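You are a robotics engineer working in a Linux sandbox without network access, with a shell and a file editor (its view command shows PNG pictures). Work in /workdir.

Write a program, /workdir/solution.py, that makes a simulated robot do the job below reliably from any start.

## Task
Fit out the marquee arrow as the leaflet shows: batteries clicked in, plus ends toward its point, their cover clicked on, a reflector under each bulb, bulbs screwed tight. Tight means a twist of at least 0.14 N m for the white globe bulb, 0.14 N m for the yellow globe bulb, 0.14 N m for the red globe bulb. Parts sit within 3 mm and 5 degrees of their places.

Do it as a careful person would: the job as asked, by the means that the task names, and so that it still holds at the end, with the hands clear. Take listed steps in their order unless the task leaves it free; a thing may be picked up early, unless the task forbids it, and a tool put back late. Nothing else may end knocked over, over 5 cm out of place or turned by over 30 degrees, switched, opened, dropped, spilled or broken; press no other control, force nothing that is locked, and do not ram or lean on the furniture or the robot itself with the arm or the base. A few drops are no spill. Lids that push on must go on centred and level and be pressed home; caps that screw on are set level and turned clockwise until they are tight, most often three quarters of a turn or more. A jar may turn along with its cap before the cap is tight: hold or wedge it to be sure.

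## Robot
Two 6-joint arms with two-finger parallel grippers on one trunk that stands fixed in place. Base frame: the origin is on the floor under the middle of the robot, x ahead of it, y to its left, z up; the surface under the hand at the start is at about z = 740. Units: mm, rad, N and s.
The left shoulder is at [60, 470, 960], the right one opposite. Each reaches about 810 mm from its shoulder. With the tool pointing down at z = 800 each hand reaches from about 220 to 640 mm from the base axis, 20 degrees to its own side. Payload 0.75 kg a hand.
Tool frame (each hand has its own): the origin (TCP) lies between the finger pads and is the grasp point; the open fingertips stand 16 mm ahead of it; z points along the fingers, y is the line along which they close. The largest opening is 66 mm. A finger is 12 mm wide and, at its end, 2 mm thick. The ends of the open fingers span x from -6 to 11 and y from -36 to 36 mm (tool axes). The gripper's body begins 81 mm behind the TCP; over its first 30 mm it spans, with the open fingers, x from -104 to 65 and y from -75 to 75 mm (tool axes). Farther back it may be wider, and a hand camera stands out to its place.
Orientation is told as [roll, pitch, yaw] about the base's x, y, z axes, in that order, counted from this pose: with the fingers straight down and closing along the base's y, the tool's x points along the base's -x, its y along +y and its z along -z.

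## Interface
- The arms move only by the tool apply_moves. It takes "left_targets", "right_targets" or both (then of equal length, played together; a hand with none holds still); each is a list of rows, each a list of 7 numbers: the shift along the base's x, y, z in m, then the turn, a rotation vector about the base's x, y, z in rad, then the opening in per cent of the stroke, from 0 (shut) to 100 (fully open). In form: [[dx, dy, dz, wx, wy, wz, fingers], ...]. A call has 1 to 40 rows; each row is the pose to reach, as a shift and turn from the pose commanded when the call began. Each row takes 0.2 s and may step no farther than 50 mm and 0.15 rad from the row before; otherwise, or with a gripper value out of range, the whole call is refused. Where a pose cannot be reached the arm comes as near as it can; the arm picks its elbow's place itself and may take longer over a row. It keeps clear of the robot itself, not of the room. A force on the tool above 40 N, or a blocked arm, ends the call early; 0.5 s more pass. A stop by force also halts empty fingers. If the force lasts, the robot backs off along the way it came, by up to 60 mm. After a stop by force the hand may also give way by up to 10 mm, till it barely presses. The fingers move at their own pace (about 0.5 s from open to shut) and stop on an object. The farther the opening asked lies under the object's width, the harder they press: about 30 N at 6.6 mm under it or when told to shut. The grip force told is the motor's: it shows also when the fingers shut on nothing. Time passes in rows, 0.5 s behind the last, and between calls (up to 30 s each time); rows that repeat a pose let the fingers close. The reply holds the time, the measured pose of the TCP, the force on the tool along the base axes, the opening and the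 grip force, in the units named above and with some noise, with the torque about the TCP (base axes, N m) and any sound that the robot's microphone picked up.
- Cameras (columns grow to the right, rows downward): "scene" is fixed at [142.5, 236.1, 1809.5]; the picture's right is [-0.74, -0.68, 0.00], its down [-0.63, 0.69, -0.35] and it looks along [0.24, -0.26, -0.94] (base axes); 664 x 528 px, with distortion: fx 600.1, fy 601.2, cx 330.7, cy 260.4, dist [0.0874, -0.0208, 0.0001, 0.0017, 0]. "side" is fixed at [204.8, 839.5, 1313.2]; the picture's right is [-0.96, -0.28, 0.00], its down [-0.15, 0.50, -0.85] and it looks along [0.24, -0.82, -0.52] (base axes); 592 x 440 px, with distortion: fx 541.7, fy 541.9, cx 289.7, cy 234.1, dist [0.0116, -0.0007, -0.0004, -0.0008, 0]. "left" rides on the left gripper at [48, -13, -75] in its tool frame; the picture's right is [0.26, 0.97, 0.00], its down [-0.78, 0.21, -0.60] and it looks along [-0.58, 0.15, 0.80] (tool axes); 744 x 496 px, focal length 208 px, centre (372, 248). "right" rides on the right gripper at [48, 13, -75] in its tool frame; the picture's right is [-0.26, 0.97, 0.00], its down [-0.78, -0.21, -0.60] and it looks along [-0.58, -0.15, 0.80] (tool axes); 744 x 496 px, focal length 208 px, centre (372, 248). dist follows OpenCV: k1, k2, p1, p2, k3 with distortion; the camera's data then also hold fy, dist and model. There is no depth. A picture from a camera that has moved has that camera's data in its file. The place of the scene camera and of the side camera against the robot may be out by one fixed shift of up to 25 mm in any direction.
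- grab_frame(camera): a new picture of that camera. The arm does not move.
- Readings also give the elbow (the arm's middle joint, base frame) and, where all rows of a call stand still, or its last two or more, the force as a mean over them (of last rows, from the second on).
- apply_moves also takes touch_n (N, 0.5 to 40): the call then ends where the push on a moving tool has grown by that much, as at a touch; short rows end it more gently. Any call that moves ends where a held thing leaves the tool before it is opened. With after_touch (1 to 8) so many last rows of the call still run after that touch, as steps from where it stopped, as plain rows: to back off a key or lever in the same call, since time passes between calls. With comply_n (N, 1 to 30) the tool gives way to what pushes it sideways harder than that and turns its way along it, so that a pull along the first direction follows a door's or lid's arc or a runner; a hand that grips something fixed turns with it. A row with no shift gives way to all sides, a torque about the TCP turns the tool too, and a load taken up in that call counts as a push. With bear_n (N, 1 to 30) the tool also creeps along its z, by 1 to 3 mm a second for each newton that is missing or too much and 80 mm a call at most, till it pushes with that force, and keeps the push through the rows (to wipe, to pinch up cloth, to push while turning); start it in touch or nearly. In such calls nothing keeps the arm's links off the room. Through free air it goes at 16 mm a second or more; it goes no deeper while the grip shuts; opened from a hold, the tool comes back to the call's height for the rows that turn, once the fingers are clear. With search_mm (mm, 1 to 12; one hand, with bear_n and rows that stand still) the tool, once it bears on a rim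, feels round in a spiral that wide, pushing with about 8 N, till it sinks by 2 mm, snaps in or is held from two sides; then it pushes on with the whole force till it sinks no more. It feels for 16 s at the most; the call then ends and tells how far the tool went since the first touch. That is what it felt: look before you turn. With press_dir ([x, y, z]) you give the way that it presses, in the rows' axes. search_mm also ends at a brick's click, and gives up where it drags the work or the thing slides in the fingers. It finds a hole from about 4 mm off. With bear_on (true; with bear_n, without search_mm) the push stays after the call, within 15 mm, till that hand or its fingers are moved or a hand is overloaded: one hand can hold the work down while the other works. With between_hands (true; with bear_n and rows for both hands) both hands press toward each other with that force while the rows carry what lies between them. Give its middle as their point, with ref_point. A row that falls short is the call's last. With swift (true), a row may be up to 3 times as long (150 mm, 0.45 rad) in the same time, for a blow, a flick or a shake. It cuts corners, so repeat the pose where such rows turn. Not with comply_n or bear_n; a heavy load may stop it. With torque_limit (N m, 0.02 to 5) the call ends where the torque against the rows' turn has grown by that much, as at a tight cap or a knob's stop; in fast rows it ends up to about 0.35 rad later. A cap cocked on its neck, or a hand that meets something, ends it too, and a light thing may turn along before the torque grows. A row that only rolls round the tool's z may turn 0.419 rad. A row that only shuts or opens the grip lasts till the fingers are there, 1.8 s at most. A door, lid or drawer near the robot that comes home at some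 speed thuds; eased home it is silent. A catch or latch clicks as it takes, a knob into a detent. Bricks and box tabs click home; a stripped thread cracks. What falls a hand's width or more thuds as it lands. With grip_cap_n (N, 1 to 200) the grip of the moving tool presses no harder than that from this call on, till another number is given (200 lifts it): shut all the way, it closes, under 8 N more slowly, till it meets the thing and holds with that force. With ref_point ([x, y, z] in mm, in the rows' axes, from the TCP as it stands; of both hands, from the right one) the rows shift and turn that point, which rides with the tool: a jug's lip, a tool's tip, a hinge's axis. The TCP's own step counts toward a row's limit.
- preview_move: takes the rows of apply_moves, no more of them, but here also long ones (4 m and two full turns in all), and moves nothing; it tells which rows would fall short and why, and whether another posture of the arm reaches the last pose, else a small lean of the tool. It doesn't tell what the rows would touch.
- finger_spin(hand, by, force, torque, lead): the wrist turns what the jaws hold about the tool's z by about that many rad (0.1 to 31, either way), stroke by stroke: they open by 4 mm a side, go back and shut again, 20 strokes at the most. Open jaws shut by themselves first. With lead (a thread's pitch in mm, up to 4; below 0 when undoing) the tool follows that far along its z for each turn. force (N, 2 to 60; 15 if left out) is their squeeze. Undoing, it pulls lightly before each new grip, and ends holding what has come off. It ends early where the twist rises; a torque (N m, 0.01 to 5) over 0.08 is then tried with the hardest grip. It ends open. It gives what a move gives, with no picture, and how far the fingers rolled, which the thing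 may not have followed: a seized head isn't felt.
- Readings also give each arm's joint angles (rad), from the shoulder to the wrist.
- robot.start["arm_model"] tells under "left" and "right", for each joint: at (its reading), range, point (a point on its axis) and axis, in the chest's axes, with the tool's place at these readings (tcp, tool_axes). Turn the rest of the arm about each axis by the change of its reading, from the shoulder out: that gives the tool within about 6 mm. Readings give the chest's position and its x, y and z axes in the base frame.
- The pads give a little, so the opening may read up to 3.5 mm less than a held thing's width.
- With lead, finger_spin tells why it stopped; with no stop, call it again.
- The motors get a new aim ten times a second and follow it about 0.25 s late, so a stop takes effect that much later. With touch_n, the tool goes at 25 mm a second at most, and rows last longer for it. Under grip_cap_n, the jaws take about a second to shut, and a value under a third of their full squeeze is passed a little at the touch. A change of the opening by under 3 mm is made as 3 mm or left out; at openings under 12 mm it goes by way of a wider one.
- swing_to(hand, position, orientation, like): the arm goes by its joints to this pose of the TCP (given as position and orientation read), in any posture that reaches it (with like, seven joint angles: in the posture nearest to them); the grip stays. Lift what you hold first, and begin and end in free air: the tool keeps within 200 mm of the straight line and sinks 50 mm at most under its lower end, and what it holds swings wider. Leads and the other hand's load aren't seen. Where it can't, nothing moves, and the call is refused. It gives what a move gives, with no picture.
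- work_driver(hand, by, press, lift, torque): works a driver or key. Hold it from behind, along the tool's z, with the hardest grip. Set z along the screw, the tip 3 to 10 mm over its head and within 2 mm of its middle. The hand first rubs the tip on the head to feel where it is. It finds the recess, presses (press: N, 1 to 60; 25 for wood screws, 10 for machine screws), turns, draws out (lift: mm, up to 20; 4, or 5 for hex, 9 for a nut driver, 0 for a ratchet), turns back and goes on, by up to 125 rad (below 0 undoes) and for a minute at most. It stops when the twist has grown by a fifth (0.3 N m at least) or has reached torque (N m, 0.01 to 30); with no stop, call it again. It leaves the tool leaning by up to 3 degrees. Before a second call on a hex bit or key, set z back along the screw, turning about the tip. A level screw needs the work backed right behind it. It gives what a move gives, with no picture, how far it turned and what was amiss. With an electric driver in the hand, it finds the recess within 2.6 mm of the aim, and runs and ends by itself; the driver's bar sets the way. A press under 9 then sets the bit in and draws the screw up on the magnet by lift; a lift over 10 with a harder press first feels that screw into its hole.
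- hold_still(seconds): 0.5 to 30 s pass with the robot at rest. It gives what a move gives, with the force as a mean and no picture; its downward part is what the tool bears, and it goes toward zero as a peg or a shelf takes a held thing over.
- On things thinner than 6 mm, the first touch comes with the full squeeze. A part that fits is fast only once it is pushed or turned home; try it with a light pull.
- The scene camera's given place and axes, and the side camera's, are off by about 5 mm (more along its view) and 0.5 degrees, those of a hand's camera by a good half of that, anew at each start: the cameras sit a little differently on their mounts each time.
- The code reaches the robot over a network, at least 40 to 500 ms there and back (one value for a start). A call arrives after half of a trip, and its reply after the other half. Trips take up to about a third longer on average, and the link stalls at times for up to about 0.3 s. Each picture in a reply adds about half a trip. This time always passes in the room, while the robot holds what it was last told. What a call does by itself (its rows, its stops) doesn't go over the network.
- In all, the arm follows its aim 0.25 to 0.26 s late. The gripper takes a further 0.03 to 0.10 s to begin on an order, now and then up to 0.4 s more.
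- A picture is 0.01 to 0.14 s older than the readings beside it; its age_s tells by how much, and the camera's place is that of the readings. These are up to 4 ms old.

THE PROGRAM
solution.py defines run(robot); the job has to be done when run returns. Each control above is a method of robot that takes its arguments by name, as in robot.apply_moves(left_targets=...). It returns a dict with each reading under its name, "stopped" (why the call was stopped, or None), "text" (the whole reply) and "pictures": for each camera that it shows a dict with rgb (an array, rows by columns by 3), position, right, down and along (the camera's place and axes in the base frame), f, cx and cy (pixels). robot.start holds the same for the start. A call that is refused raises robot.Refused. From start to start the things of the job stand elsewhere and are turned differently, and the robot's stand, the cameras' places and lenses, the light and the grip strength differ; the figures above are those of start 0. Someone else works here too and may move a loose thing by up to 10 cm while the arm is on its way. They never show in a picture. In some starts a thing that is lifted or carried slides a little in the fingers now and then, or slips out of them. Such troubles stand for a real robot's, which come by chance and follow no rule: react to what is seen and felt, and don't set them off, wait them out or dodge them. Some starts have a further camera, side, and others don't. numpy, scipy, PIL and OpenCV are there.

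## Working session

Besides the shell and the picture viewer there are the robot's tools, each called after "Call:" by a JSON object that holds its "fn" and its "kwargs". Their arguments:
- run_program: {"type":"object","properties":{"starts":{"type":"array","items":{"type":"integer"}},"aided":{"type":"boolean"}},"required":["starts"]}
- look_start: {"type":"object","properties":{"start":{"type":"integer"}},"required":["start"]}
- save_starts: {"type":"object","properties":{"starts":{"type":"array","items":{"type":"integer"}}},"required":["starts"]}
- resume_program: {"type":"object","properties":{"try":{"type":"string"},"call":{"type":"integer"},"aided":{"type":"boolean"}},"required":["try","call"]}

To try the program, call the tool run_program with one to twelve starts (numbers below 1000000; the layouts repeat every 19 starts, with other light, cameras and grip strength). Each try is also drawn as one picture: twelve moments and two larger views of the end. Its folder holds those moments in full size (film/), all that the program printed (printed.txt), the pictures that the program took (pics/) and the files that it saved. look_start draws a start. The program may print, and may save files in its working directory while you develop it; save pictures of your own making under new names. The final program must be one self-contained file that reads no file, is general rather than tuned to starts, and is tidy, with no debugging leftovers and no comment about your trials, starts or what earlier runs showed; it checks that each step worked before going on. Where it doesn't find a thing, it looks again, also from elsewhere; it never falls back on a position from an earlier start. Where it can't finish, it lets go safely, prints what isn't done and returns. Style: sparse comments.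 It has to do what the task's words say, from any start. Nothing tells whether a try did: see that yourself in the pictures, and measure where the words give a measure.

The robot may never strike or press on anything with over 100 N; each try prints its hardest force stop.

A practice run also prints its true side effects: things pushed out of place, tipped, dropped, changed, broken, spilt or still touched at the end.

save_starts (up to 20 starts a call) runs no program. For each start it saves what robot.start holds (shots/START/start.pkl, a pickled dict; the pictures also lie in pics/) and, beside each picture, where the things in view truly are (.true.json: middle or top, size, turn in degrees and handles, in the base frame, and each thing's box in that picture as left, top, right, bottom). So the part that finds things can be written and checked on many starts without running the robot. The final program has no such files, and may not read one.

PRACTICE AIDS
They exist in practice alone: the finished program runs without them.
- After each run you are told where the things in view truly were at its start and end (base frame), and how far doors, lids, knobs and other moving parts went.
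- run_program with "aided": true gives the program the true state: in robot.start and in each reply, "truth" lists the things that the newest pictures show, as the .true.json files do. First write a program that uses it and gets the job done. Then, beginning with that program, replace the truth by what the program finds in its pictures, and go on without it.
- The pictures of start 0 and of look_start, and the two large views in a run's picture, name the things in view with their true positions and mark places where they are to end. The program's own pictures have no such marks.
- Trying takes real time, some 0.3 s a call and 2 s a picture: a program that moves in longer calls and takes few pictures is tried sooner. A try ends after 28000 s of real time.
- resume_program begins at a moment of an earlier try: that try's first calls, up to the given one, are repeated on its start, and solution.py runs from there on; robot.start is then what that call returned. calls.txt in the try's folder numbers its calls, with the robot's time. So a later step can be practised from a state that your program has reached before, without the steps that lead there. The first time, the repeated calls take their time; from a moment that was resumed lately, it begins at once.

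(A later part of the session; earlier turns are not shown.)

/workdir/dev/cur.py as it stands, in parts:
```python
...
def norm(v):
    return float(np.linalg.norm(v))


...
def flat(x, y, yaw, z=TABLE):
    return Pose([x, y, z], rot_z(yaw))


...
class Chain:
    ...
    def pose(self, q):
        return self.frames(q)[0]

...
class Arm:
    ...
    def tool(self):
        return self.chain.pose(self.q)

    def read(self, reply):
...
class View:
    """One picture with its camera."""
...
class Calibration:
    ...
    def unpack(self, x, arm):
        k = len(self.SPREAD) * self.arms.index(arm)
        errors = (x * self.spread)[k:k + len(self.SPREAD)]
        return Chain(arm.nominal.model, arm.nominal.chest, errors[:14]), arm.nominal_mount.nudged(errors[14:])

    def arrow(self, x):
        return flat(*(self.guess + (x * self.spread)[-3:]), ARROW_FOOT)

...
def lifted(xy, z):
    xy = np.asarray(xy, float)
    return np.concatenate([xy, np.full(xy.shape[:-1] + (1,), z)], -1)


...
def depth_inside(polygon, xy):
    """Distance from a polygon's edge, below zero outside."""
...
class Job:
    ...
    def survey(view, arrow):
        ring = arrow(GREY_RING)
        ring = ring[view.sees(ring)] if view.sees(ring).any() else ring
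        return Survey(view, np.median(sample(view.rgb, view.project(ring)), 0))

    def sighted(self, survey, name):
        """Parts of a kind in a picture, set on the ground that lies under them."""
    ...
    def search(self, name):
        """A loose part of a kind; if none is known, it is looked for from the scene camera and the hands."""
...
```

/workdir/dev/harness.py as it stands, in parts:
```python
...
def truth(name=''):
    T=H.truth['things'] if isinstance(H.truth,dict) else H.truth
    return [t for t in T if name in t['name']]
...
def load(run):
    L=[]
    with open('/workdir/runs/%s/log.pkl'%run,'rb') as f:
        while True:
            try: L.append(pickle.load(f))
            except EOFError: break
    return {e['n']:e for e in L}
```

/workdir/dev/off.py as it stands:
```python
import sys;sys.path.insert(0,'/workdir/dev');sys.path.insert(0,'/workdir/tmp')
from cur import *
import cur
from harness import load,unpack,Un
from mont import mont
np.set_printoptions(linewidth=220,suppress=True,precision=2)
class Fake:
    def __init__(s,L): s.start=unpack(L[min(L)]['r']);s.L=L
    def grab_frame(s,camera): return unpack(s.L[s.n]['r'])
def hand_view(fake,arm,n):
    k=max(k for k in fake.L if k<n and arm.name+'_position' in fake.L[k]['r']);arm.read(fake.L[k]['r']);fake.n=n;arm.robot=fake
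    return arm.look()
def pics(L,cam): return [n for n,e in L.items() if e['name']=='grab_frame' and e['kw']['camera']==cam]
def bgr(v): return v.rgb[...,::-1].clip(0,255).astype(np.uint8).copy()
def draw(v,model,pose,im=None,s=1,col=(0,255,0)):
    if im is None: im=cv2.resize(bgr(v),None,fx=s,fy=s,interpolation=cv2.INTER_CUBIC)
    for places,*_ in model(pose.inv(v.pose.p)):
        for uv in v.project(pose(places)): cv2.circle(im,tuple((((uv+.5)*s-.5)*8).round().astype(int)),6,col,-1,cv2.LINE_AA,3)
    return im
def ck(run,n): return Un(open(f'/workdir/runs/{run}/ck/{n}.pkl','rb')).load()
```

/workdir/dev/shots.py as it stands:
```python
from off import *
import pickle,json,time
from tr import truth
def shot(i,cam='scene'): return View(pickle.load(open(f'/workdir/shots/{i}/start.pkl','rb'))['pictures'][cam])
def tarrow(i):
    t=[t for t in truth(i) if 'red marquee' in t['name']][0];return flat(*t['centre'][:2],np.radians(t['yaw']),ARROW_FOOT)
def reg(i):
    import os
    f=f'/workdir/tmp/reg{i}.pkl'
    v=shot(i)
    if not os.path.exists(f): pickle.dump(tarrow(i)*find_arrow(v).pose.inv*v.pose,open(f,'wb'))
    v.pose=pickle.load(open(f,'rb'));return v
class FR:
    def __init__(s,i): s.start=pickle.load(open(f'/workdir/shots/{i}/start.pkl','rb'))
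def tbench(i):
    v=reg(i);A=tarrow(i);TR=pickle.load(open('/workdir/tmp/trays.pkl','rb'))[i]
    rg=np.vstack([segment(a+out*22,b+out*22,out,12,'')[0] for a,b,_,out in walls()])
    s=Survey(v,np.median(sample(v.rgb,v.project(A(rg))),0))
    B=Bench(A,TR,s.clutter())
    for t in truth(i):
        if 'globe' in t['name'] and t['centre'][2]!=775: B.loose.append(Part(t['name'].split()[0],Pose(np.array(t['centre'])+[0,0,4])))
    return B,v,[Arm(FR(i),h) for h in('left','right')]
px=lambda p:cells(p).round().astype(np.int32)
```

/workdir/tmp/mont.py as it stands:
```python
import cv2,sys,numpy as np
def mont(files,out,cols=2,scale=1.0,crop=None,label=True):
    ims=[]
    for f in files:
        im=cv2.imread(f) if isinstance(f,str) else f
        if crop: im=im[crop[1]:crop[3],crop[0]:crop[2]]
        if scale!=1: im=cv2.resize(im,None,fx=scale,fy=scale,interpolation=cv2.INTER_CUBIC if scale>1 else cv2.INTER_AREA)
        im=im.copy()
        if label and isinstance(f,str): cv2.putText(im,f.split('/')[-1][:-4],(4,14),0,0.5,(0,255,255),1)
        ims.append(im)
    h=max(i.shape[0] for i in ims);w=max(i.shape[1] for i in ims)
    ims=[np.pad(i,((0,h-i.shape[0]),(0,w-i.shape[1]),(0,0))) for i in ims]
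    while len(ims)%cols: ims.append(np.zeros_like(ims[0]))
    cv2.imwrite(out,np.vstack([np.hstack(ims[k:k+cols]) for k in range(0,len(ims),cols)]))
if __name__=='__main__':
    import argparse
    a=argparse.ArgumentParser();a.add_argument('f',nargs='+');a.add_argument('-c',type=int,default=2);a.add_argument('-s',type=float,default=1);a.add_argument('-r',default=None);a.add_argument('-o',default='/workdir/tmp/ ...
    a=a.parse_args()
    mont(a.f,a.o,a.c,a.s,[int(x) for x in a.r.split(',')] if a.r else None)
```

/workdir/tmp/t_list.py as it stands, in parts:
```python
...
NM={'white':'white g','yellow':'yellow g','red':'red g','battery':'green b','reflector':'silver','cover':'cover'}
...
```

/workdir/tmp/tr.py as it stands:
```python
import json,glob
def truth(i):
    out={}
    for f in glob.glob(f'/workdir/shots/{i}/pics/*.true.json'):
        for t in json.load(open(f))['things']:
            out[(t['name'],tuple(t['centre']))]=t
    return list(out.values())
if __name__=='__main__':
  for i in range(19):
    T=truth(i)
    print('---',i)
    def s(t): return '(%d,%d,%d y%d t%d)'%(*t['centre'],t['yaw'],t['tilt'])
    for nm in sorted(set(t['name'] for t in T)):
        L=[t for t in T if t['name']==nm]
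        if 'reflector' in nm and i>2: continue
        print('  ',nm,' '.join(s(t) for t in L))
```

```bash
cd /workdir && W=170 ./trc 025_start21 | grep -v listed > tmp/r1.txt; sed -n "1,95p" tmp/r1.txt | cut -c1-150
```

```text
[17] calibrated left 6 1
[31] calibrated right 6 4
[32] arrow [458.27 21.61 -3.09] TRUE [457, 23, 752] y-178 t0
[32] checkpoint ('battery', 0)
[32] route [[458.27, 21.61, -3.09], [368.27, 61.61, -2.7]] left (array([16.55, -63.9 , 25.]), 2.0000888986069337e-06) 13 13
[34] arrow [0.21 0.07 -0.67 -2.15 1. -0.06] 0.675 110
[37] pinch 2.7 [0.25 -0.58 1.73] TRUE [457, 23, 752] y-178 t0
[38] raise 8 18.6 [5.9 -6. -9.]
[39] slid 8 [2.88 -4.9 20.5 -0.02 -0.01 0.01] [5.9 -7. -7.8] [-0.22 0.16 -0.02] 3.1
[45] scene arrow (array([369.09, 60.75, -2.68]), 0.7807881773399015) had [372.04 56.69 -2.69] TRUE [368, 63, 752] y-154 t0
[47] inspect battery [334.53 394.85 751.91] [0.01 -1. 0.03] from [2.5 2.97 0.91] 0.837 41 TRUE [335, 398, 751] y-90 t0
[47] grasp [334.5 398.23 765.32] slant 0.0281 axis in hand [1. -0. -0.] True
[50] near [0.26 -0.33 0.48] 0.694 34
[56] gripped 0 16.9 [4.31 0.58 6.84]
[57] TROUBLE the fingers missed the battery
[57] checkpoint trouble
[60] scene arrow (array([368.87, 60.79, -2.68]), 0.8029556650246306) had [369.09 60.75 -2.68] TRUE [368, 63, 752] y-154 t0
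[62] inspect battery [338.5 395.23 750.3] [-0. -1. 0.01] from [2.47 1.35 -0.7] 0.837 41 TRUE [339, 398, 751] y-91 t17
[62] grasp [338.5 398.36 763.77] slant 0.00916 axis in hand [1. -0. -0.] True
[65] near [-0.1 -0.02 0.55] 0.755 37
[69] gripped 12.8 22 [1.04 0.66 1.03]
[71] held [3.26 0.2 14.65] [1. -0.01 0.] moved [-0.4 -0.88 0.12 0.04 -4.54 0.42] 0.688 22 False
[73] held [4.61 -0.31 12.65] [1. -0. -0.02] moved [1.35 -0.5 -1.99 0.05 19.89 1.5] 0.788 26 False
[73] arrow [0.48 0.74 -0.34 -0.47 0.52 -3.45] 0.723 47
[75] held [4.81 -0.41 12.26] [1. -0.01 -0.03] moved [0.19 -0.1 -0.4 -0.02 13.53 -1.18] 0.656 21 False
[75] arrow [0.05 -0.26 -0.4 -0.92 0.79 0.09] 0.762 48
[79] peck 0 [0.52 1.08 10.] [-8.8 6.9 6.8] 
[84] peck 1 [1.62 -0.07 9.73] [-5.3 2.4 4.2] 
[89] peck 2 [-0.54 1.26 9.72] [-2.5 1.9 7.6] 
[91] held [3.83 -0.19 12.53] [0.98 -0.01 0.19] moved [-0.97 0.22 0.27 0.63 -223.49 -6.16] 0.545 18 True
[91] arrow [0.15 -0.06 -0.24 -0.48 0.83 -0.81] 0.766 49
[94] held [3.96 -0.14 13.38] [0.96 -0. 0.27] moved [0.13 0.05 0.85 -1.52 -77.95 7.44] 0.676 23 True
[94] arrow [-0.13 -0.01 -0.52 -0.53 0.35 1.51] 0.718 56
[96] held [3.99 -0.01 13.46] [0.97 0. 0.26] moved [0.03 0.12 0.08 -1.42 11.8 5.37] 0.647 22 False
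[96] arrow [-0.07 -0.01 -0.29 -0.11 0.57 -0.03] 0.763 58
[100] peck 3 [-3.17 3.25 12.49] [1.2 -0.9 5.3] 
[103] peck 4 [0.73 -0.27 6.21] [5.3 -3.3 4.3] 
[104] press 4 [-0.81 -0.06 6.14] [-3.9 1.3 1.9] 
[105] press 8 [-0.59 -0.34 4.91] [-5.1 3.8 5.3] 
[106] press 12 [-0.3 -0.31 3.73] [5.9 -5.1 13.2] 
[107] press 16 [-0.16 -0.28 3.29] [-1.3 -0.7 16.] 
[108] > heard: snap
[108] press 20 [-0.42 0. -1.37] [4.2 -4.5 17.5] heard: snap
[112] arrow [-0.22 -0.32 -0.2 -0.34 0.49 0.07] 0.756 65
[112] seated battery 0 [-0.79 -0.28 0.37 -8.68 17.18 8.66] 0.755 37 TRUE [492, 123, 756] y-154 t22
[112] checkpoint ('battery', 1)
[114] inspect battery [338.49 326.42 750.43] [0. 1. -0.] from [2.47 2.49 -0.57] 0.878 43 TRUE [339, 328, 751] y89 t0
[114] grasp [338.48 323.44 763.93] slant 0.00158 axis in hand [1. -0. -0.] True
[117] near [-0.25 -0.23 -0.32] 0.633 31
[120] gripped 12.9 21.8 [-0.46 0.84 -0.78]
[122] held [2.73 -0.13 12.2] [1. -0.01 0.] moved [0.57 -0.61 -0.52 0.01 -2.14 -3.26] 0.533 16 False
[124] held [3.12 -0.06 11.37] [1. -0. -0.01] moved [0.39 0.07 -0.83 0.22 11.6 8.37] 0.667 20 False
[124] arrow [0.33 0.3 -0.17 -0.24 0.41 0.09] 0.757 53
[126] held [3.66 -0.12 10.54] [1. -0.01 -0.02] moved [0.54 -0.06 -0.82 0.1 5.7 -1.77] 0.633 19 False
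[126] arrow [-0.14 0.22 -0.11 -0.12 0.46 -0.63] 0.687 46
[130] peck 0 [-1.37 1.75 12.5] [-4.2 2.6 6.] 
[135] peck 1 [0.19 0.79 10.46] [-6.8 6.3 5.5] 
[140] peck 2 [1.51 -0.23 6.36] [-0.8 1.7 3.6] 
[141] press 4 [-1.16 -0.57 5.46] [3.9 -3.5 3.4] 
[142] press 8 [-1.16 -0.36 4.96] [-6.5 5.8 6.5] 
[143] press 12 [-1.09 -0.37 3.97] [-5.7 4.5 10.1] 
[144] press 16 [-0.99 -0.37 3.77] [-5. 2.7 13.7] 
[145] press 20 [-1.06 -0.47 3.16] [-1.2 1.4 16.7] 
[146] press 24 [-1.22 -0.34 -1.28] [7.8 -6.6 16.2] 
[147] press 28 [-1.11 -0.17 -2.49] [1.4 -1. 23.4] 
[150] held [2.49 -0.28 7.52] [1. -0.01 0.09] moved [-1.17 -0.16 -3.02 0.03 -100.45 -0.36] 0.581 18 True
[150] arrow [-2.34 -0.13 0.33 -0.02 -0.22 4.77] 0.21 13
[150] TROUBLE the arrow is not where it was
[150] checkpoint trouble
[153] scene arrow (array([368.5 , 62.21, -2.67]), 0.7931034482758621) had [369.32 61.38 -2.68] TRUE [368, 64, 752] y-153 t0
[155] held [3.63 -0.24 5.9] [1. -0.01 0.05] moved [1.14 0.05 -1.62 0.42 34.43 -5.76] 0.781 25 False
[155] arrow [0.44 0.31 -0.17 -0.47 0.63 -0.88] 0.689 51
[157] held [3.82 -0.39 5.31] [1. -0.01 0.04] moved [0.18 -0.16 -0.59 -0.17 12.23 6.57] 0.613 19 False
[157] arrow [-0.12 0.42 -0.25 -0.27 1.15 -1.46] 0.697 46
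[161] peck 0 [-0.78 2.4 11.61] [-10.2 8.7 6.4] 
[166] peck 1 [0.86 -0.61 9.53] [0.6 -0.7 4.1] 
[171] peck 2 [0.93 -0.26 7.23] [-5.2 3.5 4.] 
[172] press 4 [-1.15 -0.06 7.22] [-8.2 5.9 1.7] 
[173] press 8 [-1.05 -0.16 7.13] [0.7 -0.8 6.8] 
[174] press 12 [-0.97 -0.14 7.04] [-0.8 0.6 9.5] 
[175] press 16 [-0.97 -0.14 6.94] [0. -0.3 14.7] 
[176] press 20 [-0.96 -0.05 4.32] [-2.1 0.7 16.6] 
[177] press 24 [-0.94 -0.06 3.1] [2.6 -2.3 20.6] 
[178] press 28 [-0.94 -0.06 2.9] [-4.7 2.8 24.4] 
[181] held [3.57 -0.15 0.68] [0.97 -0.02 0.26] moved [-0.25 0.24 -4.63 2.4 -225.39 -16.12] 0.559 19 True
[181] arrow [-0.08 -0.31 -0.28 -0.59 0.88 1.68] 0.742 49
[182] TROUBLE the battery cannot be put in as it is held
[182] checkpoint trouble
[183] TROUBLE there is no room to put the battery down
[183] checkpoint trouble
[186] scene arrow (array([368.58, 62.24, -2.67]), 0.8078817733990148) had [368.74 62.62 -2.67] TRUE [367, 65, 752] y-153 t0
[186] TROUBLE the battery cannot be put in as it is held
[186] checkpoint trouble
[186] TROUBLE there is no room to put the battery down
[186] checkpoint trouble
```

```bash
cd /workdir && for s in 19 21 25 26 28 29 33 34; do W=170 ./trc 025_start$s | grep -E "press .*snap|gripped (12|13|9|8)" | sed -E 's/\[[0-9]+\] //; s/\[.*//' | tr '\n' ';'; echo; done; grep -n -E "scene arrow|slid|raise|route" tmp/r2.txt | head -0;  W=190 ./trc 025_start29 | grep -E "scene arrow|slid|raise|route" | tail -22 | cut -c1-170; cat > tmp/a.py <<'E'
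from off import *
L=load('025_start29');L2=load('025_start21');L3=load('025_start34')
g=lambda L,n:list(unpack(L[n]['r'])['pictures'].values())[0]['rgb'][...,::-1]
mont([g(L,768),g(L,781),g(L2,50),g(L3,405)],'tmp/a.png',2)
E
./py tmp/a.py
```

```text
gripped 12.8 33 ;press 16 ;gripped 12.8 33.3 ;press 20 ;gripped 12.8 32.4 ;press 16 ;press 20 ;
gripped 12.8 22 ;press 20 ;gripped 12.9 21.8 ;
gripped 12.8 33.3 ;press 20 ;gripped 12.8 33.2 ;press 16 ;gripped 12.8 32.7 ;press 20 ;press 20 ;
gripped 12.8 33 ;press 16 ;gripped 12.8 33.3 ;press 20 ;gripped 12.8 32.9 ;press 20 ;press 24 ;
gripped 12.9 33.6 ;press 16 ;gripped 12.9 33.3 ;press 16 ;gripped 12.9 32.8 ;press 20 ;press 16 ;
gripped 12.7 33.2 ;press 20 ;gripped 12.7 32.8 ;press 20 ;gripped 12.7 32.7 ;gripped 12.7 33.2 ;press 20 ;press 16 ;
gripped 12.7 32.8 ;press 20 ;gripped 12.7 32.8 ;press 12 ;gripped 12.7 32.7 ;press 20 ;press 16 ;
gripped 12.7 32.6 ;press 16 ;gripped 12.7 32.1 ;press 16 ;gripped 12.7 33.3 ;press 20 ;press 20 ;
[332] scene arrow (array([442.78, 29.33, -1.76]), 0.7036082474226805) had [442.83 29.11 -1.79] TRUE [444, 29, 752] y-101 t0
[354] route [[442.8, 29.31, -1.76], [452.8, 29.31, -2.02]] left (array([-1.8 , -45.55, 25.]), 2.0000888986069337e-06) 5 5
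[361] raise 8 2.99 [2.3 -2.6 -13.]
[362] slid 8 [-0.77 1.09 3.9 0. 0. 0.01] [-8. 8.7 -4.1] [0.16 0.13 0.19] 2.9
[368] scene arrow (array([450.98, 31.03, -2.01]), 0.7068062827225131) had [452.06 30.8 -2.02] TRUE [453, 31, 752] y-115 t0
[432] scene arrow (array([451.21, 31.12, -2.01]), 0.6968085106382979) had [451.58 32.26 -2.01] TRUE [453, 31, 752] y-115 t0
[580] route [[448.08, 30.29, -2.02], [418.08, -19.71, -2.02]] left (array([-14.51, -45.55, 25.]), 2.0000888986069337e-06) 7 7
[587] raise 8 3.3 [2.7 -3.8 -12.5]
[588] slid 8 [-3.9 -2.02 8.07 -0.01 0.01 0.] [-7.7 13. -5.9] [0.12 0.24 -0.03] 3.1
[594] scene arrow (array([412.54, -22.14, -2.01]), 0.7472527472527473) had [414.13 -21.76 -2.01] TRUE [414, -22, 752] y-115 t0
[737] route [[410.33, -24.09, -2.02], [420.33, 25.91, -1.63], [420.33, 35.91, -1.24], [420.33, 45.91, -1.11], [430.33, 55.91, -0.97], [480.33, 15.91, -0.32], [470.33, -4.
[746] raise 8 2.39 [3.5 -3.1 -13.6]
[748] slid 8 [0.93 -4.92 13.62 -0.02 -0.01 -0.02] [-8.3 14. -5.4] [-0.35 -0.06 -0.21] 3.1
[754] scene arrow (array([472.12, -4.06, -0.18]), 0.6704545454545454) had [475.59 -3.99 -0.17] TRUE [474, -4, 752] y-10 t1
[754] route [[472.12, -4.06, -0.18], [472.12, -4.06, -0.05], [462.12, -14.06, -0.05]] left (array([-39.92, 45.55, 25.]), 2.0000888986069337e-06) 5 5
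[761] raise 8 2.49 [7.4 -7.2 -12.9]
[762] slid 8 [-0.12 3.15 2.37 0. 0.01 0.02] [1.6 1.1 -7.5] [0.06 -0.12 0.03] 2.9
[768] scene arrow (array([461.92, -10.2 , -0.03]), 0.6789772727272727) had [462.41 -10.24 -0.04] TRUE [464, -10, 752] y-2 t1
[784] scene arrow (array([461.88, -10.2 , -0.03]), 0.6931818181818182) had [461.92 -10.2 -0.03] TRUE [464, -10, 752] y-2 t1
[785] scene arrow (array([461.9 , -10.15, -0.03]), 0.6846590909090909) had [461.88 -10.2 -0.03] TRUE [464, -10, 752] y-2 t1
[786] scene arrow (array([461.87, -10.24, -0.03]), 0.6477272727272727) had [461.9 -10.15 -0.03] TRUE [464, -10, 752] y-2 t1
[787] scene arrow (array([461.88, -10.25, -0.03]), 0.6761363636363636) had [461.87 -10.24 -0.03] TRUE [464, -10, 752] y-2 t1
```

View /workdir/tmp/a.png

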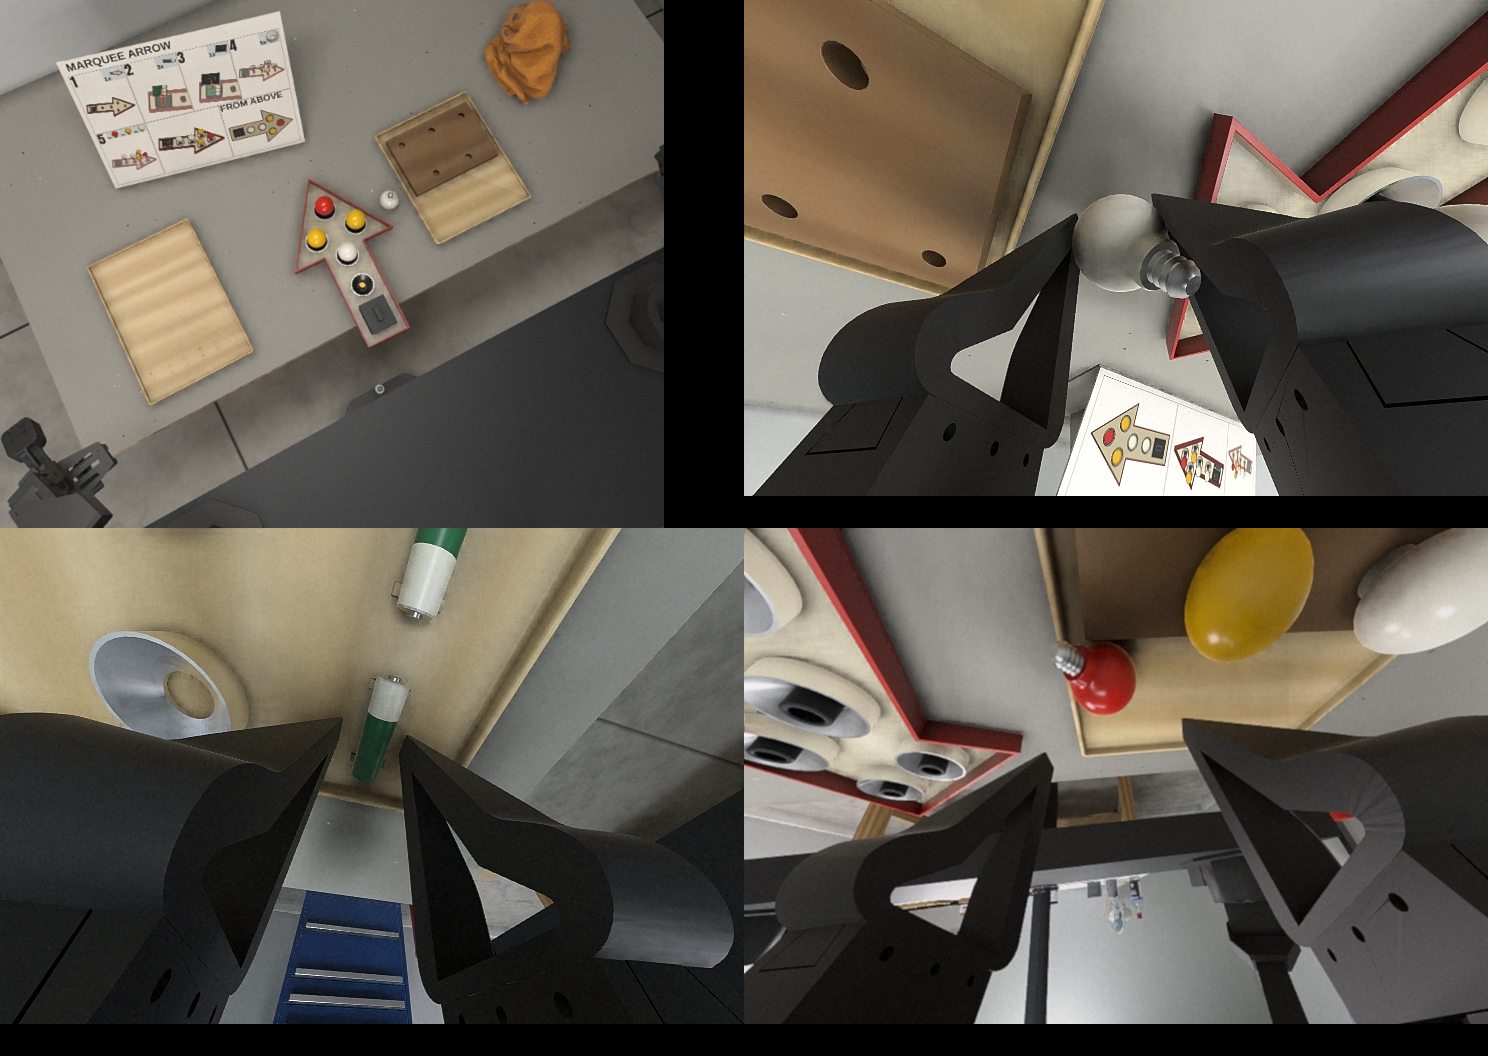

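```bash
cd /workdir && cat > tmp/t_ver.py <<'E'
from t_list import *
import glob
def job_at(run,n):
    k=min([int(f.split('/')[-1][:-4]) for f in glob.glob(f'runs/{run}/ck/*.pkl')],key=lambda k:abs(k-n) if k>=n else 1e3+n-k)
    return ck(run,k)
def cases():
    for i in range(19):
        B,v,_=tbench(i);J=Job(FR(i));J.bench=B
        yield 's%d'%i,J,v,truth(i)
    for s in (19,21,25,26,28,29,33,34):
        run='025_start%d'%s;L=load(run);ns=pics(L,'scene')
        for n in ns[1:14:4]:
            J=job_at(run,n);v=View(unpack(L[n]['r'])['pictures']['scene']);v.pose=J.scene_pose
            T=L[n]['r']['truth'];T=T['things'] if isinstance(T,dict) else T
            a=[t for t in T if 'red marquee' in t['name']][0];J.bench.arrow=flat(*a['centre'][:2],np.radians(a['yaw']),ARROW_FOOT)
            yield '%d:%d'%(s,n),J,v,T
if __name__=='__main__':
    out=[]
    for tag,J,v,T in cases():
        S=J.survey(v,J.bench.arrow);J.refuted=[]
        for name in NM:
            for p in J.sighted(S,name):
                d=lambda t:norm((np.array(t['centre'])-p.pose.p)[:2])
                t=min([t for t in T if any(n in t['name'] for n in NM.values())],key=d)
                what=[k for k in NM if NM[k] in t['name']][0] if d(t)<22 else 'none'
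                inarrow=depth_inside(J.bench.arrow(lifted(OUTLINE,0)),p.pose.p)>0
                out.append((tag,name,what,inarrow,p,v))
    import pickle
    keep={}
    rows=[]
    for tag,name,what,ia,p,v in out:
        keep[tag]=(cv2.imencode('.png',v.rgb.astype(np.uint8))[1],v.focal,v.centre,v.dist,v.pose);rows.append((tag,name,what,ia,p))
    pickle.dump((keep,rows),open('tmp/ver.pkl','wb'));print(len(rows))
E
time ./py tmp/t_ver.py
cat > tmp/t_ver2.py <<'E'
from shots import *
keep,rows=pickle.load(open('tmp/ver.pkl','rb'))
def view(tag):
    v=View.__new__(View);b,v.focal,v.centre,v.dist,v.pose=keep[tag];v.rgb=cv2.imdecode(b,1).astype(np.float32);v.arm=None;return v
V={t:view(t) for t in keep}
import collections
R=collections.defaultdict(list)
for tag,name,what,ia,p in rows:
    model=globe_model if name in BULBS else KINDS[name].model
    f=Fit([V[tag]],model,p.pose,[3,3,0.5,0.01,0.01,0.08],(3,2,2))
    R[name,what,bool(ia)].append((p.score,f.score,tag))
for k in sorted(R):
    a=np.array([r[:2] for r in R[k]]);q=lambda x:np.percentile(x,[0,10,50,90,100]).round(2)
    print(k,len(a),q(a[:,0]),q(a[:,1]))
E
./py tmp/t_ver2.py
```

```text
1049
('battery', 'battery', False) 86 [0.36 0.82 1.09 1.1  1.1 ] [0.1  0.42 0.73 0.85 0.92]
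('battery', 'battery', True) 4 [0.4  0.5  0.75 0.93 0.99] [0.31 0.49 0.93 0.94 0.94]
('battery', 'none', False) 52 [0.36 0.43 0.49 0.52 0.6 ] [0.   0.16 0.24 0.35 0.61]
('battery', 'none', True) 1 [0.46 0.46 0.46 0.46 0.46] [0.49 0.49 0.49 0.49 0.49]
('cover', 'cover', False) 28 [0.37 0.61 0.97 1.   1.  ] [0.15 0.3  0.92 0.97 0.99]
('cover', 'none', False) 159 [0.35 0.4  0.51 0.65 0.85] [0.   0.   0.19 0.34 0.5 ]
('cover', 'none', True) 5 [0.57 0.57 0.73 0.82 0.82] [0.34 0.34 0.56 0.6  0.6 ]
('cover', 'white', False) 1 [0.73 0.73 0.73 0.73 0.73] [0.15 0.15 0.15 0.15 0.15]
('red', 'none', False) 1 [0.4 0.4 0.4 0.4 0.4] [0.36 0.36 0.36 0.36 0.36]
('red', 'red', False) 74 [0.63 0.92 0.95 0.97 1.  ] [0.   0.22 0.5  0.69 0.86]
('red', 'red', True) 6 [0.94 0.95 0.97 0.97 0.97] [0.53 0.58 0.69 0.82 0.83]
('red', 'reflector', True) 8 [0.97 0.97 0.97 0.98 0.98] [0.31 0.31 0.54 0.73 0.81]
('reflector', 'none', True) 10 [0.35 0.36 0.37 0.43 0.44] [0.22 0.22 0.33 0.34 0.37]
('reflector', 'reflector', False) 150 [0.51 0.64 0.96 1.   1.  ] [0.3  0.78 0.89 0.98 1.  ]
('reflector', 'white', False) 13 [0.36 0.37 0.4  0.45 0.47] [0.   0.   0.09 0.3  0.31]
('white', 'none', False) 24 [0.6  0.65 0.69 0.7  0.7 ] [0.11 0.17 0.22 0.32 0.39]
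('white', 'none', True) 49 [0.61 0.65 0.72 0.84 0.87] [0.08 0.19 0.28 0.43 0.56]
('white', 'reflector', False) 40 [0.63 0.64 0.68 0.75 0.76] [0.   0.   0.19 0.31 0.39]
('white', 'reflector', True) 2 [0.75 0.76 0.76 0.76 0.76] [0.56 0.58 0.65 0.73 0.75]
('white', 'white', False) 154 [0.65 0.94 1.   1.   1.  ] [0.11 0.68 0.89 1.   1.  ]
('white', 'white', True) 4 [0.7  0.7  0.79 0.87 0.88] [0.08 0.1  0.19 0.64 0.81]
('yellow', 'none', False) 6 [0.51 0.52 0.53 0.55 0.55] [0.   0.   0.15 0.25 0.28]
('yellow', 'reflector', True) 16 [0.97 0.97 0.98 0.99 0.99] [0.25 0.38 0.62 0.82 0.83]
('yellow', 'yellow', False) 152 [0.6  0.92 0.96 0.98 0.99] [0.   0.44 0.64 0.83 0.94]
('yellow', 'yellow', True) 4 [0.97 0.97 0.97 0.98 0.98] [0.78 0.79 0.83 0.88 0.89]
real	1m41.032s
user	1m39.896s
sys	0m1.203s
```

```bash
cd /workdir && cat > tmp/a.py <<'E'
from t_ver import *
run='025_start21';L=load(run);J=job_at(run,50);h=J.hands[0]
for n in list(range(48,58))+list(range(66,70)):
    r=L[n]['r']
    if 'left_position' in r:
        h.read(r);print(n,h.tool.p,h.width,h.force,len(L[n]['kw'].get('left_targets',[])),np.array(L[n]['kw']['left_targets'][-1][:3])*1000)
run='025_start29';L=load(run);J=job_at(run,780);h=J.hands[1]
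for n in list(range(773,781)):
    r=L[n]['r']
    if 'left_position' in r:
        h.read(r);print(n,h.tool.p,h.width,h.force,np.array(L[n]['kw']['right_targets'][-1][:3])*1000)
L=load('025_start21');L2=load('025_start29')
g=lambda L,n:list(unpack(L[n]['r'])['pictures'].values())[0]['rgb'][...,::-1]
mont([g(L,112),g(L2,107),g(L2,121),g(L2,151)],'tmp/a.png',2,2,(190,60,560,300))
E
./py tmp/a.py
```

```text
48 [333.35 399.97 805.4 ] 27.5 [-4.8 -0.4  1.5] 2 [ 6.    5.62 -3.12]
49 [336.87 398.5  775.1 ] 27.5 [ 0.6 -1.7  2.3] 2 [ -2.98   0.33 -32.69]
51 [335.84 398.09 766.04] 27.5 [ 1.8 -0.7  2.8] 2 [-1.99 -4.34 -8.29]
52 [332.73 398.47 765.39] 27.5 [-2.7  2.4  1.6] 2 [ 2.05 -0.73  0.9 ]
53 [333.74 396.93 765.37] 27.5 [-1.9 -0.2  1.9] 2 [ 1.09 -0.33  0.14]
54 [334.63 399.34 765.36] 27.5 [-2.9  0.1  2.1] 2 [1.38 5.08 0.07]
55 [336.35 398.87 768.35] 27.5 [ 2.  -1.  -4.2] 2 [ 4.14 -1.71  6.77]
56 [339.07 398.48 772.64] 0.0 [-1.1  0.8  2. ] 2 [0. 0. 0.]
57 [339.78 399.44 772.72] 28.1 [-1.2  1.2  1. ] 2 [0. 0. 0.]
66 [340.35 398.8  764.91] 28.1 [-1.1  0.6  1.8] 2 [ 3.75  4.01 -7.09]
67 [337.13 399.98 763.06] 28.1 [-4.4  1.6  1.8] 2 [-1.36 -2.9  -0.23]
68 [338.54 398.67 764.96] 28.1 [-1.2  0.3 -3. ] 2 [ 4.89 -1.72  7.33]
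69 [339.44 398.99 765.35] 12.8 [ 0.4  0.5 -0.1] 2 [0. 0. 0.]
773 [ 530.98 -146.15  800.06] 54.1 [-10.3  -8.2   0.6] [ -5.72   9.62 -17.71]
774 [ 532.08 -145.48  770.69] 54.1 [0.1 0.  1.6] [  2.65  -3.59 -33.53]
776 [ 530.19 -147.09  757.02] 54.1 [3.  1.8 1.5] [ -3.32  -3.2  -13.56]
777 [ 529.05 -147.93  755.05] 54.1 [-7.4 -4.5  2.6] [2.44 1.12 2.73]
778 [ 531.26 -147.92  758.95] 54.1 [-0.8  0.2 -3.4] [ 5.77  3.75 20.25]
779 [ 532.48 -146.83  763.75] 35.1 [-5.3 -2.2 -2.6] [0. 0. 0.]
780 [ 532.7  -146.93  791.92] 35.1 [-1.9  0.6 -4.2] [ 0.6   0.23 33.83]
```

View /workdir/tmp/a.png

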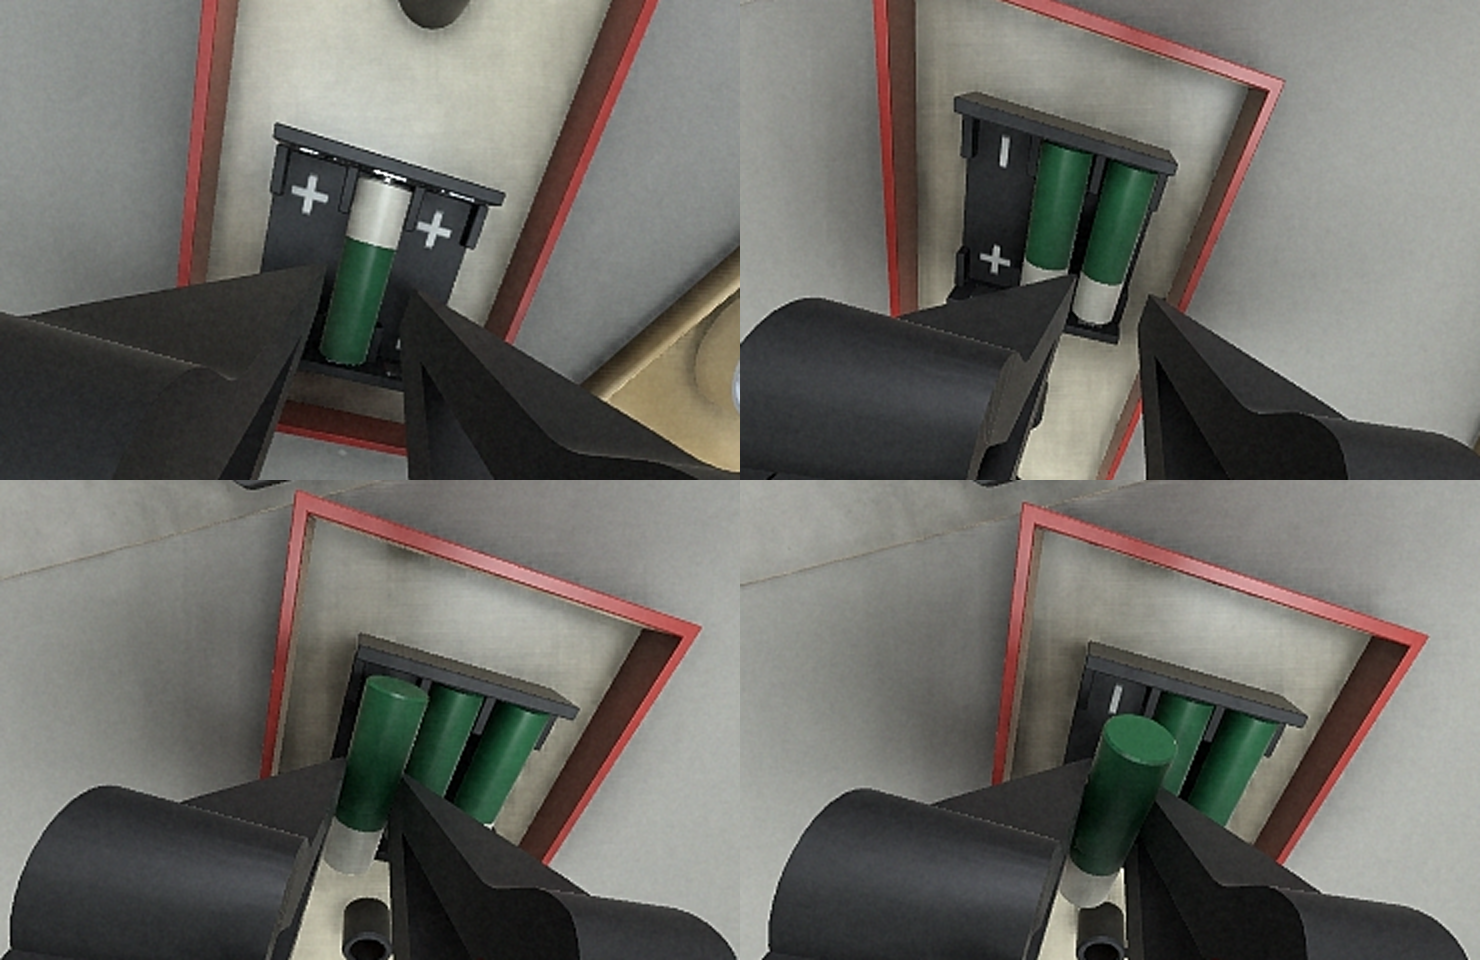

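```bash
cd /workdir && cat > tmp/a.py <<'E'
import re,glob,numpy as np,collections
R=collections.defaultdict(list)
for f in sorted(glob.glob('runs/02[0-9]_*/trace.txt')):
    kind=None;L=open(f).read().split('\n')
    for i,l in enumerate(L):
        m=re.search(r"checkpoint \('(\w+)'",l)
        if m: kind=m.group(1) if m.group(1) in('battery','cover','reflector') else 'bulb'
        m=re.search(r'peck (\d+) \[([^\]]*)\]',l)
        if m:
            v=[float(x) for x in m.group(2).split()];ok=''
            for l2 in L[i+1:i+11]:
                if 'peck' in l2 or 'held' in l2: break
                if 'snap' in l2: ok='S'
                elif 'press' in l2 and not ok: ok='p'
            R[kind].append((*v,ok))
for k in('battery','cover'):
    print(k,len(R[k]));print(' '.join('(%.1f %.1f %.1f%s)'%r for r in sorted(R[k],key=lambda r:r[2])))
for k in('reflector','bulb'):
    a=np.array([r[:3] for r in R[k]]);print(k,len(a))
    for lo,hi in((0,.5),(.5,1),(1,1.5),(1.5,2),(2,9)):
        s=a[(np.hypot(a[:,0],a[:,1])>=lo)&(np.hypot(a[:,0],a[:,1])<hi)];print(lo,np.sort(s[:,2]).round(0).astype(int).tolist())
E
python3 tmp/a.py
```

```text
battery 50
(-2.0 -0.1 4.7p) (0.7 -0.3 6.2S) (-0.9 0.3 6.3S) (0.8 -0.8 6.3S) (1.5 -0.2 6.4p) (-0.1 -0.4 6.7S) (-0.8 0.2 6.9S) (1.5 -0.8 7.2S) (0.8 -1.1 7.2S) (0.9 -0.3 7.2p) (0.2 0.0 7.3S) (-0.1 0.5 7.3S) (-0.6 0.4 7.3S) (-0.7 0.7 7.5S) (0.4 1.1 7.6S) (-0.1 -1.9 7.9S) (-0.2 0.6 7.9S) (0.2 -1.5 8.0S) (-0.1 -0.1 8.0S) (-0.2 1.2 8.0S) (-0.6 -0.6 8.1S) (0.5 -0.5 8.3S) (1.0 -0.5 8.5S) (0.2 0.4 8.6S) (-1.4 0.9 9.1p) (1.2 -0.9 9.3S) (-0.1 1.1 9.5) (0.9 -0.6 9.5) (0.8 -0.2 9.5) (-0.5 1.3 9.7) (1.6 -0.1 9.7) (-0.3 0.2 9.8) (0.5 1.1 10.0) (-0.3 1.1 10.3) (-0.1 -0.2 10.3) (0.2 0.8 10.5) (-1.0 -0.8 10.6) (-0.0 -0.1 11.0) (0.7 -3.2 11.5) (-0.8 2.4 11.6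) (-1.2 2.9 12.1) (0.1 2.5 12.1) (1.2 -1.3 12.4) (-3.2 3.2 12.5) (-1.4 1.8 12.5) (-0.6 1.5 13.0) (-0.2 0.9 13.1) (-0.6 1.9 13.4) (-2.4 0.6 13.7) (-3.0 5.5 15.8)
cover 18
(0.9 -0.8 3.0S) (-1.0 0.0 3.1S) (-0.2 -1.4 3.8S) (0.7 0.9 4.2S) (0.6 -1.7 4.4S) (0.8 -0.8 4.9S) (1.2 0.7 5.9S) (-1.6 -0.4 6.3p) (-1.5 1.0 6.4p) (1.2 -1.0 6.9) (0.3 -0.2 7.0) (-0.6 -0.9 7.3) (0.5 0.1 7.3) (0.5 -0.7 7.4) (0.5 -2.2 7.7) (-1.1 -1.3 7.9) (0.3 -0.7 7.9) (-0.4 2.7 8.6)
reflector 47
0 [12, 12, 13, 13, 13, 14, 14, 14, 14]
0.5 [11, 11, 12, 12, 12, 12, 12, 13, 13, 13, 13, 14, 14, 14, 14, 14, 15, 15, 18]
1 [12, 12, 13, 13, 13, 15, 16, 16, 18, 19, 19]
1.5 [11, 13]
2 [17, 18, 19, 19, 20, 20]
bulb 44
0 [7, 9, 9, 9, 9, 9, 9, 9, 9, 9, 9, 10]
0.5 [7, 8, 8, 8, 8, 9, 9, 9, 9, 9, 9, 9, 10, 10, 10, 11, 12]
1 [9, 10, 10, 11, 12, 12, 12, 12]
1.5 [11]
2 [12, 12, 12, 12, 12, 13]
```

```bash
cd /workdir && cat > tmp/st.py <<'E'
import re,glob,sys,numpy as np,collections
R=collections.defaultdict(list)
for f in sorted(sum([glob.glob(f'runs/{p}*/trace.txt') for p in sys.argv[1:]],[])):
    for l in open(f):
        m=re.search(r"\] (seated \w+|inspect \w+|near|held|regrip|globe|arrow) .*\] ([\d.]+) (\d+)( |$)",l.split('TRUE')[0])
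        if m: R[m.group(1)].append((float(m.group(2)),int(m.group(3))))
for k in sorted(R):
    a=np.array(R[k]);print('%-18s'%k,len(a),'low',np.sort(a[:,0])[:7].round(2).tolist(),'p10/50',np.percentile(a[:,0],[10,50]).round(2),'count',np.percentile(a[:,1],[0,10,50]).round())
E
python3 tmp/st.py 025; for s in 19 26 28 33 34; do W=130 ./trc 025_start$s | grep -E "tighten"; done | cut -c1-110 | head -20
```

```text
arrow              411 low [0.05, 0.21, 0.29, 0.36, 0.38, 0.39, 0.39] p10/50 [0.53 0.7 ] count [  7.  53. 115.]
globe              64 low [0.64, 0.64, 0.64, 0.64, 0.67, 0.67, 0.69] p10/50 [0.69 0.86] count [23. 25. 31.]
held               313 low [0.29, 0.36, 0.37, 0.44, 0.47, 0.48, 0.51] p10/50 [0.61 0.79] count [ 9. 19. 25.]
inspect battery    25 low [0.69, 0.71, 0.76, 0.78, 0.78, 0.8, 0.8] p10/50 [0.76 0.84] count [34. 37. 41.]
inspect cover      7 low [0.82, 0.85, 0.88, 0.9, 0.95, 0.95, 0.97] p10/50 [0.84 0.9 ] count [51. 54. 57.]
inspect reflector  41 low [0.09, 0.11, 0.13, 0.13, 0.13, 0.13, 0.15] p10/50 [0.13 0.96] count [ 5.  7. 52.]
near               95 low [0.53, 0.57, 0.57, 0.61, 0.63, 0.63, 0.63] p10/50 [0.66 0.85] count [26. 30. 37.]
regrip             67 low [0.31, 0.31, 0.79, 0.81, 0.81, 0.81, 0.82] p10/50 [0.82 0.91] count [11. 29. 31.]
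seated battery     22 low [0.59, 0.65, 0.65, 0.67, 0.74, 0.74, 0.76] p10/50 [0.66 0.76] count [28. 32. 37.]
seated cover       7 low [0.77, 0.8, 0.82, 0.84, 0.85, 0.89, 0.98] p10/50 [0.79 0.84] count [37. 37. 38.]
seated red         5 low [0.72, 0.86, 0.86, 0.86, 0.97] p10/50 [0.78 0.86] count [26. 28. 31.]
seated reflector   34 low [0.43, 0.46, 0.46, 0.46, 0.54, 0.6, 0.62] p10/50 [0.48 0.78] count [31. 35. 56.]
seated white       7 low [0.86, 0.89, 0.94, 0.97, 0.97, 1.0, 1.0] p10/50 [0.88 0.97] count [31. 32. 35.]
seated yellow      9 low [0.67, 0.75, 0.86, 0.89, 0.89, 0.89, 0.94] p10/50 [0.73 0.89] count [24. 26. 32.]
[409] tighten [-0.4 -0.09 0.04 0.2 0.2 0.28 0.28 0.28 0.24 0.23 0.25 0.28] 0.1 -1.24 
[476] tighten [-0.41 -0.14 0.12 0.18 0.22 0.28 0.37] 0.1 -0.817 
[542] tighten [-0.43 -0.13 0. 0.19 0.26 0.36] 0.1 -0.953 
[610] tighten [-0.47 -0.26 0.03 0.21 0.23 0.23 0.41] 0.1 -1.22 
[705] tighten [0.25 0.23 0.26 0.34] 0.08 2.97 
[403] tighten [0.42] 0.1 2.89 
[470] tighten [-0.44 -0.22 0. 0.15 0.2 0.19 0.39] 0.1 -1.03 
[530] tighten [-0.41 -0.24 -0.06 0.19 0.26 0.46] 0.1 -1.19 
[596] tighten [-0.44 -0.34 0.02 0.18 0.23 0.35] 0.13 -1.03 
[677] tighten [0.21 0.18 0.18 0.17 0.21 0.15 0.21 0.24 0.3] 0.12 2.91 
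[414] tighten [-0.49 -0.33 -0.04 0.18 0.17 0.23 0.22 0.19 0.24 0.25 0.19 0.21] 0.14 -1.64 
[427] tighten [-0.49 -0.21 -0.08 0.2 0.31] 0.14 -2.65 
[505] tighten [-0.45 -0.13 0.05 0.27 0.22 0.21 0.23 0.23 0.22 0.24 0.28 0.42] 0.1 -0.967 
[570] tighten [-0.4 -0.23 0.03 0.15 0.15 0.2 0.18 0.15 0.29] 0.1 -1.18 
[636] tighten [-0.42 -0.13 -0.06 0.14 0.17 0.19 0.18 0.21 0.23 0.18 0.19 0.25] 0.12 -1.08 
[653] tighten [-0.43 -0.2 -0.02 0.18 0.18 0.17 0.2 0.23 0.38] 0.12 -2.7 
[739] tighten [-0.47 -0.24 -0.13 0.22 0.26 0.3] 0.1 2.5 
[549] tighten [-0.4 -0.16 -0.02 0.29] 0.09 1.03 
[617] tighten [-0.43 -0.17 -0.01 0.2 0.23 0.23 0.22 0.42] 0.11 -1.03 
```

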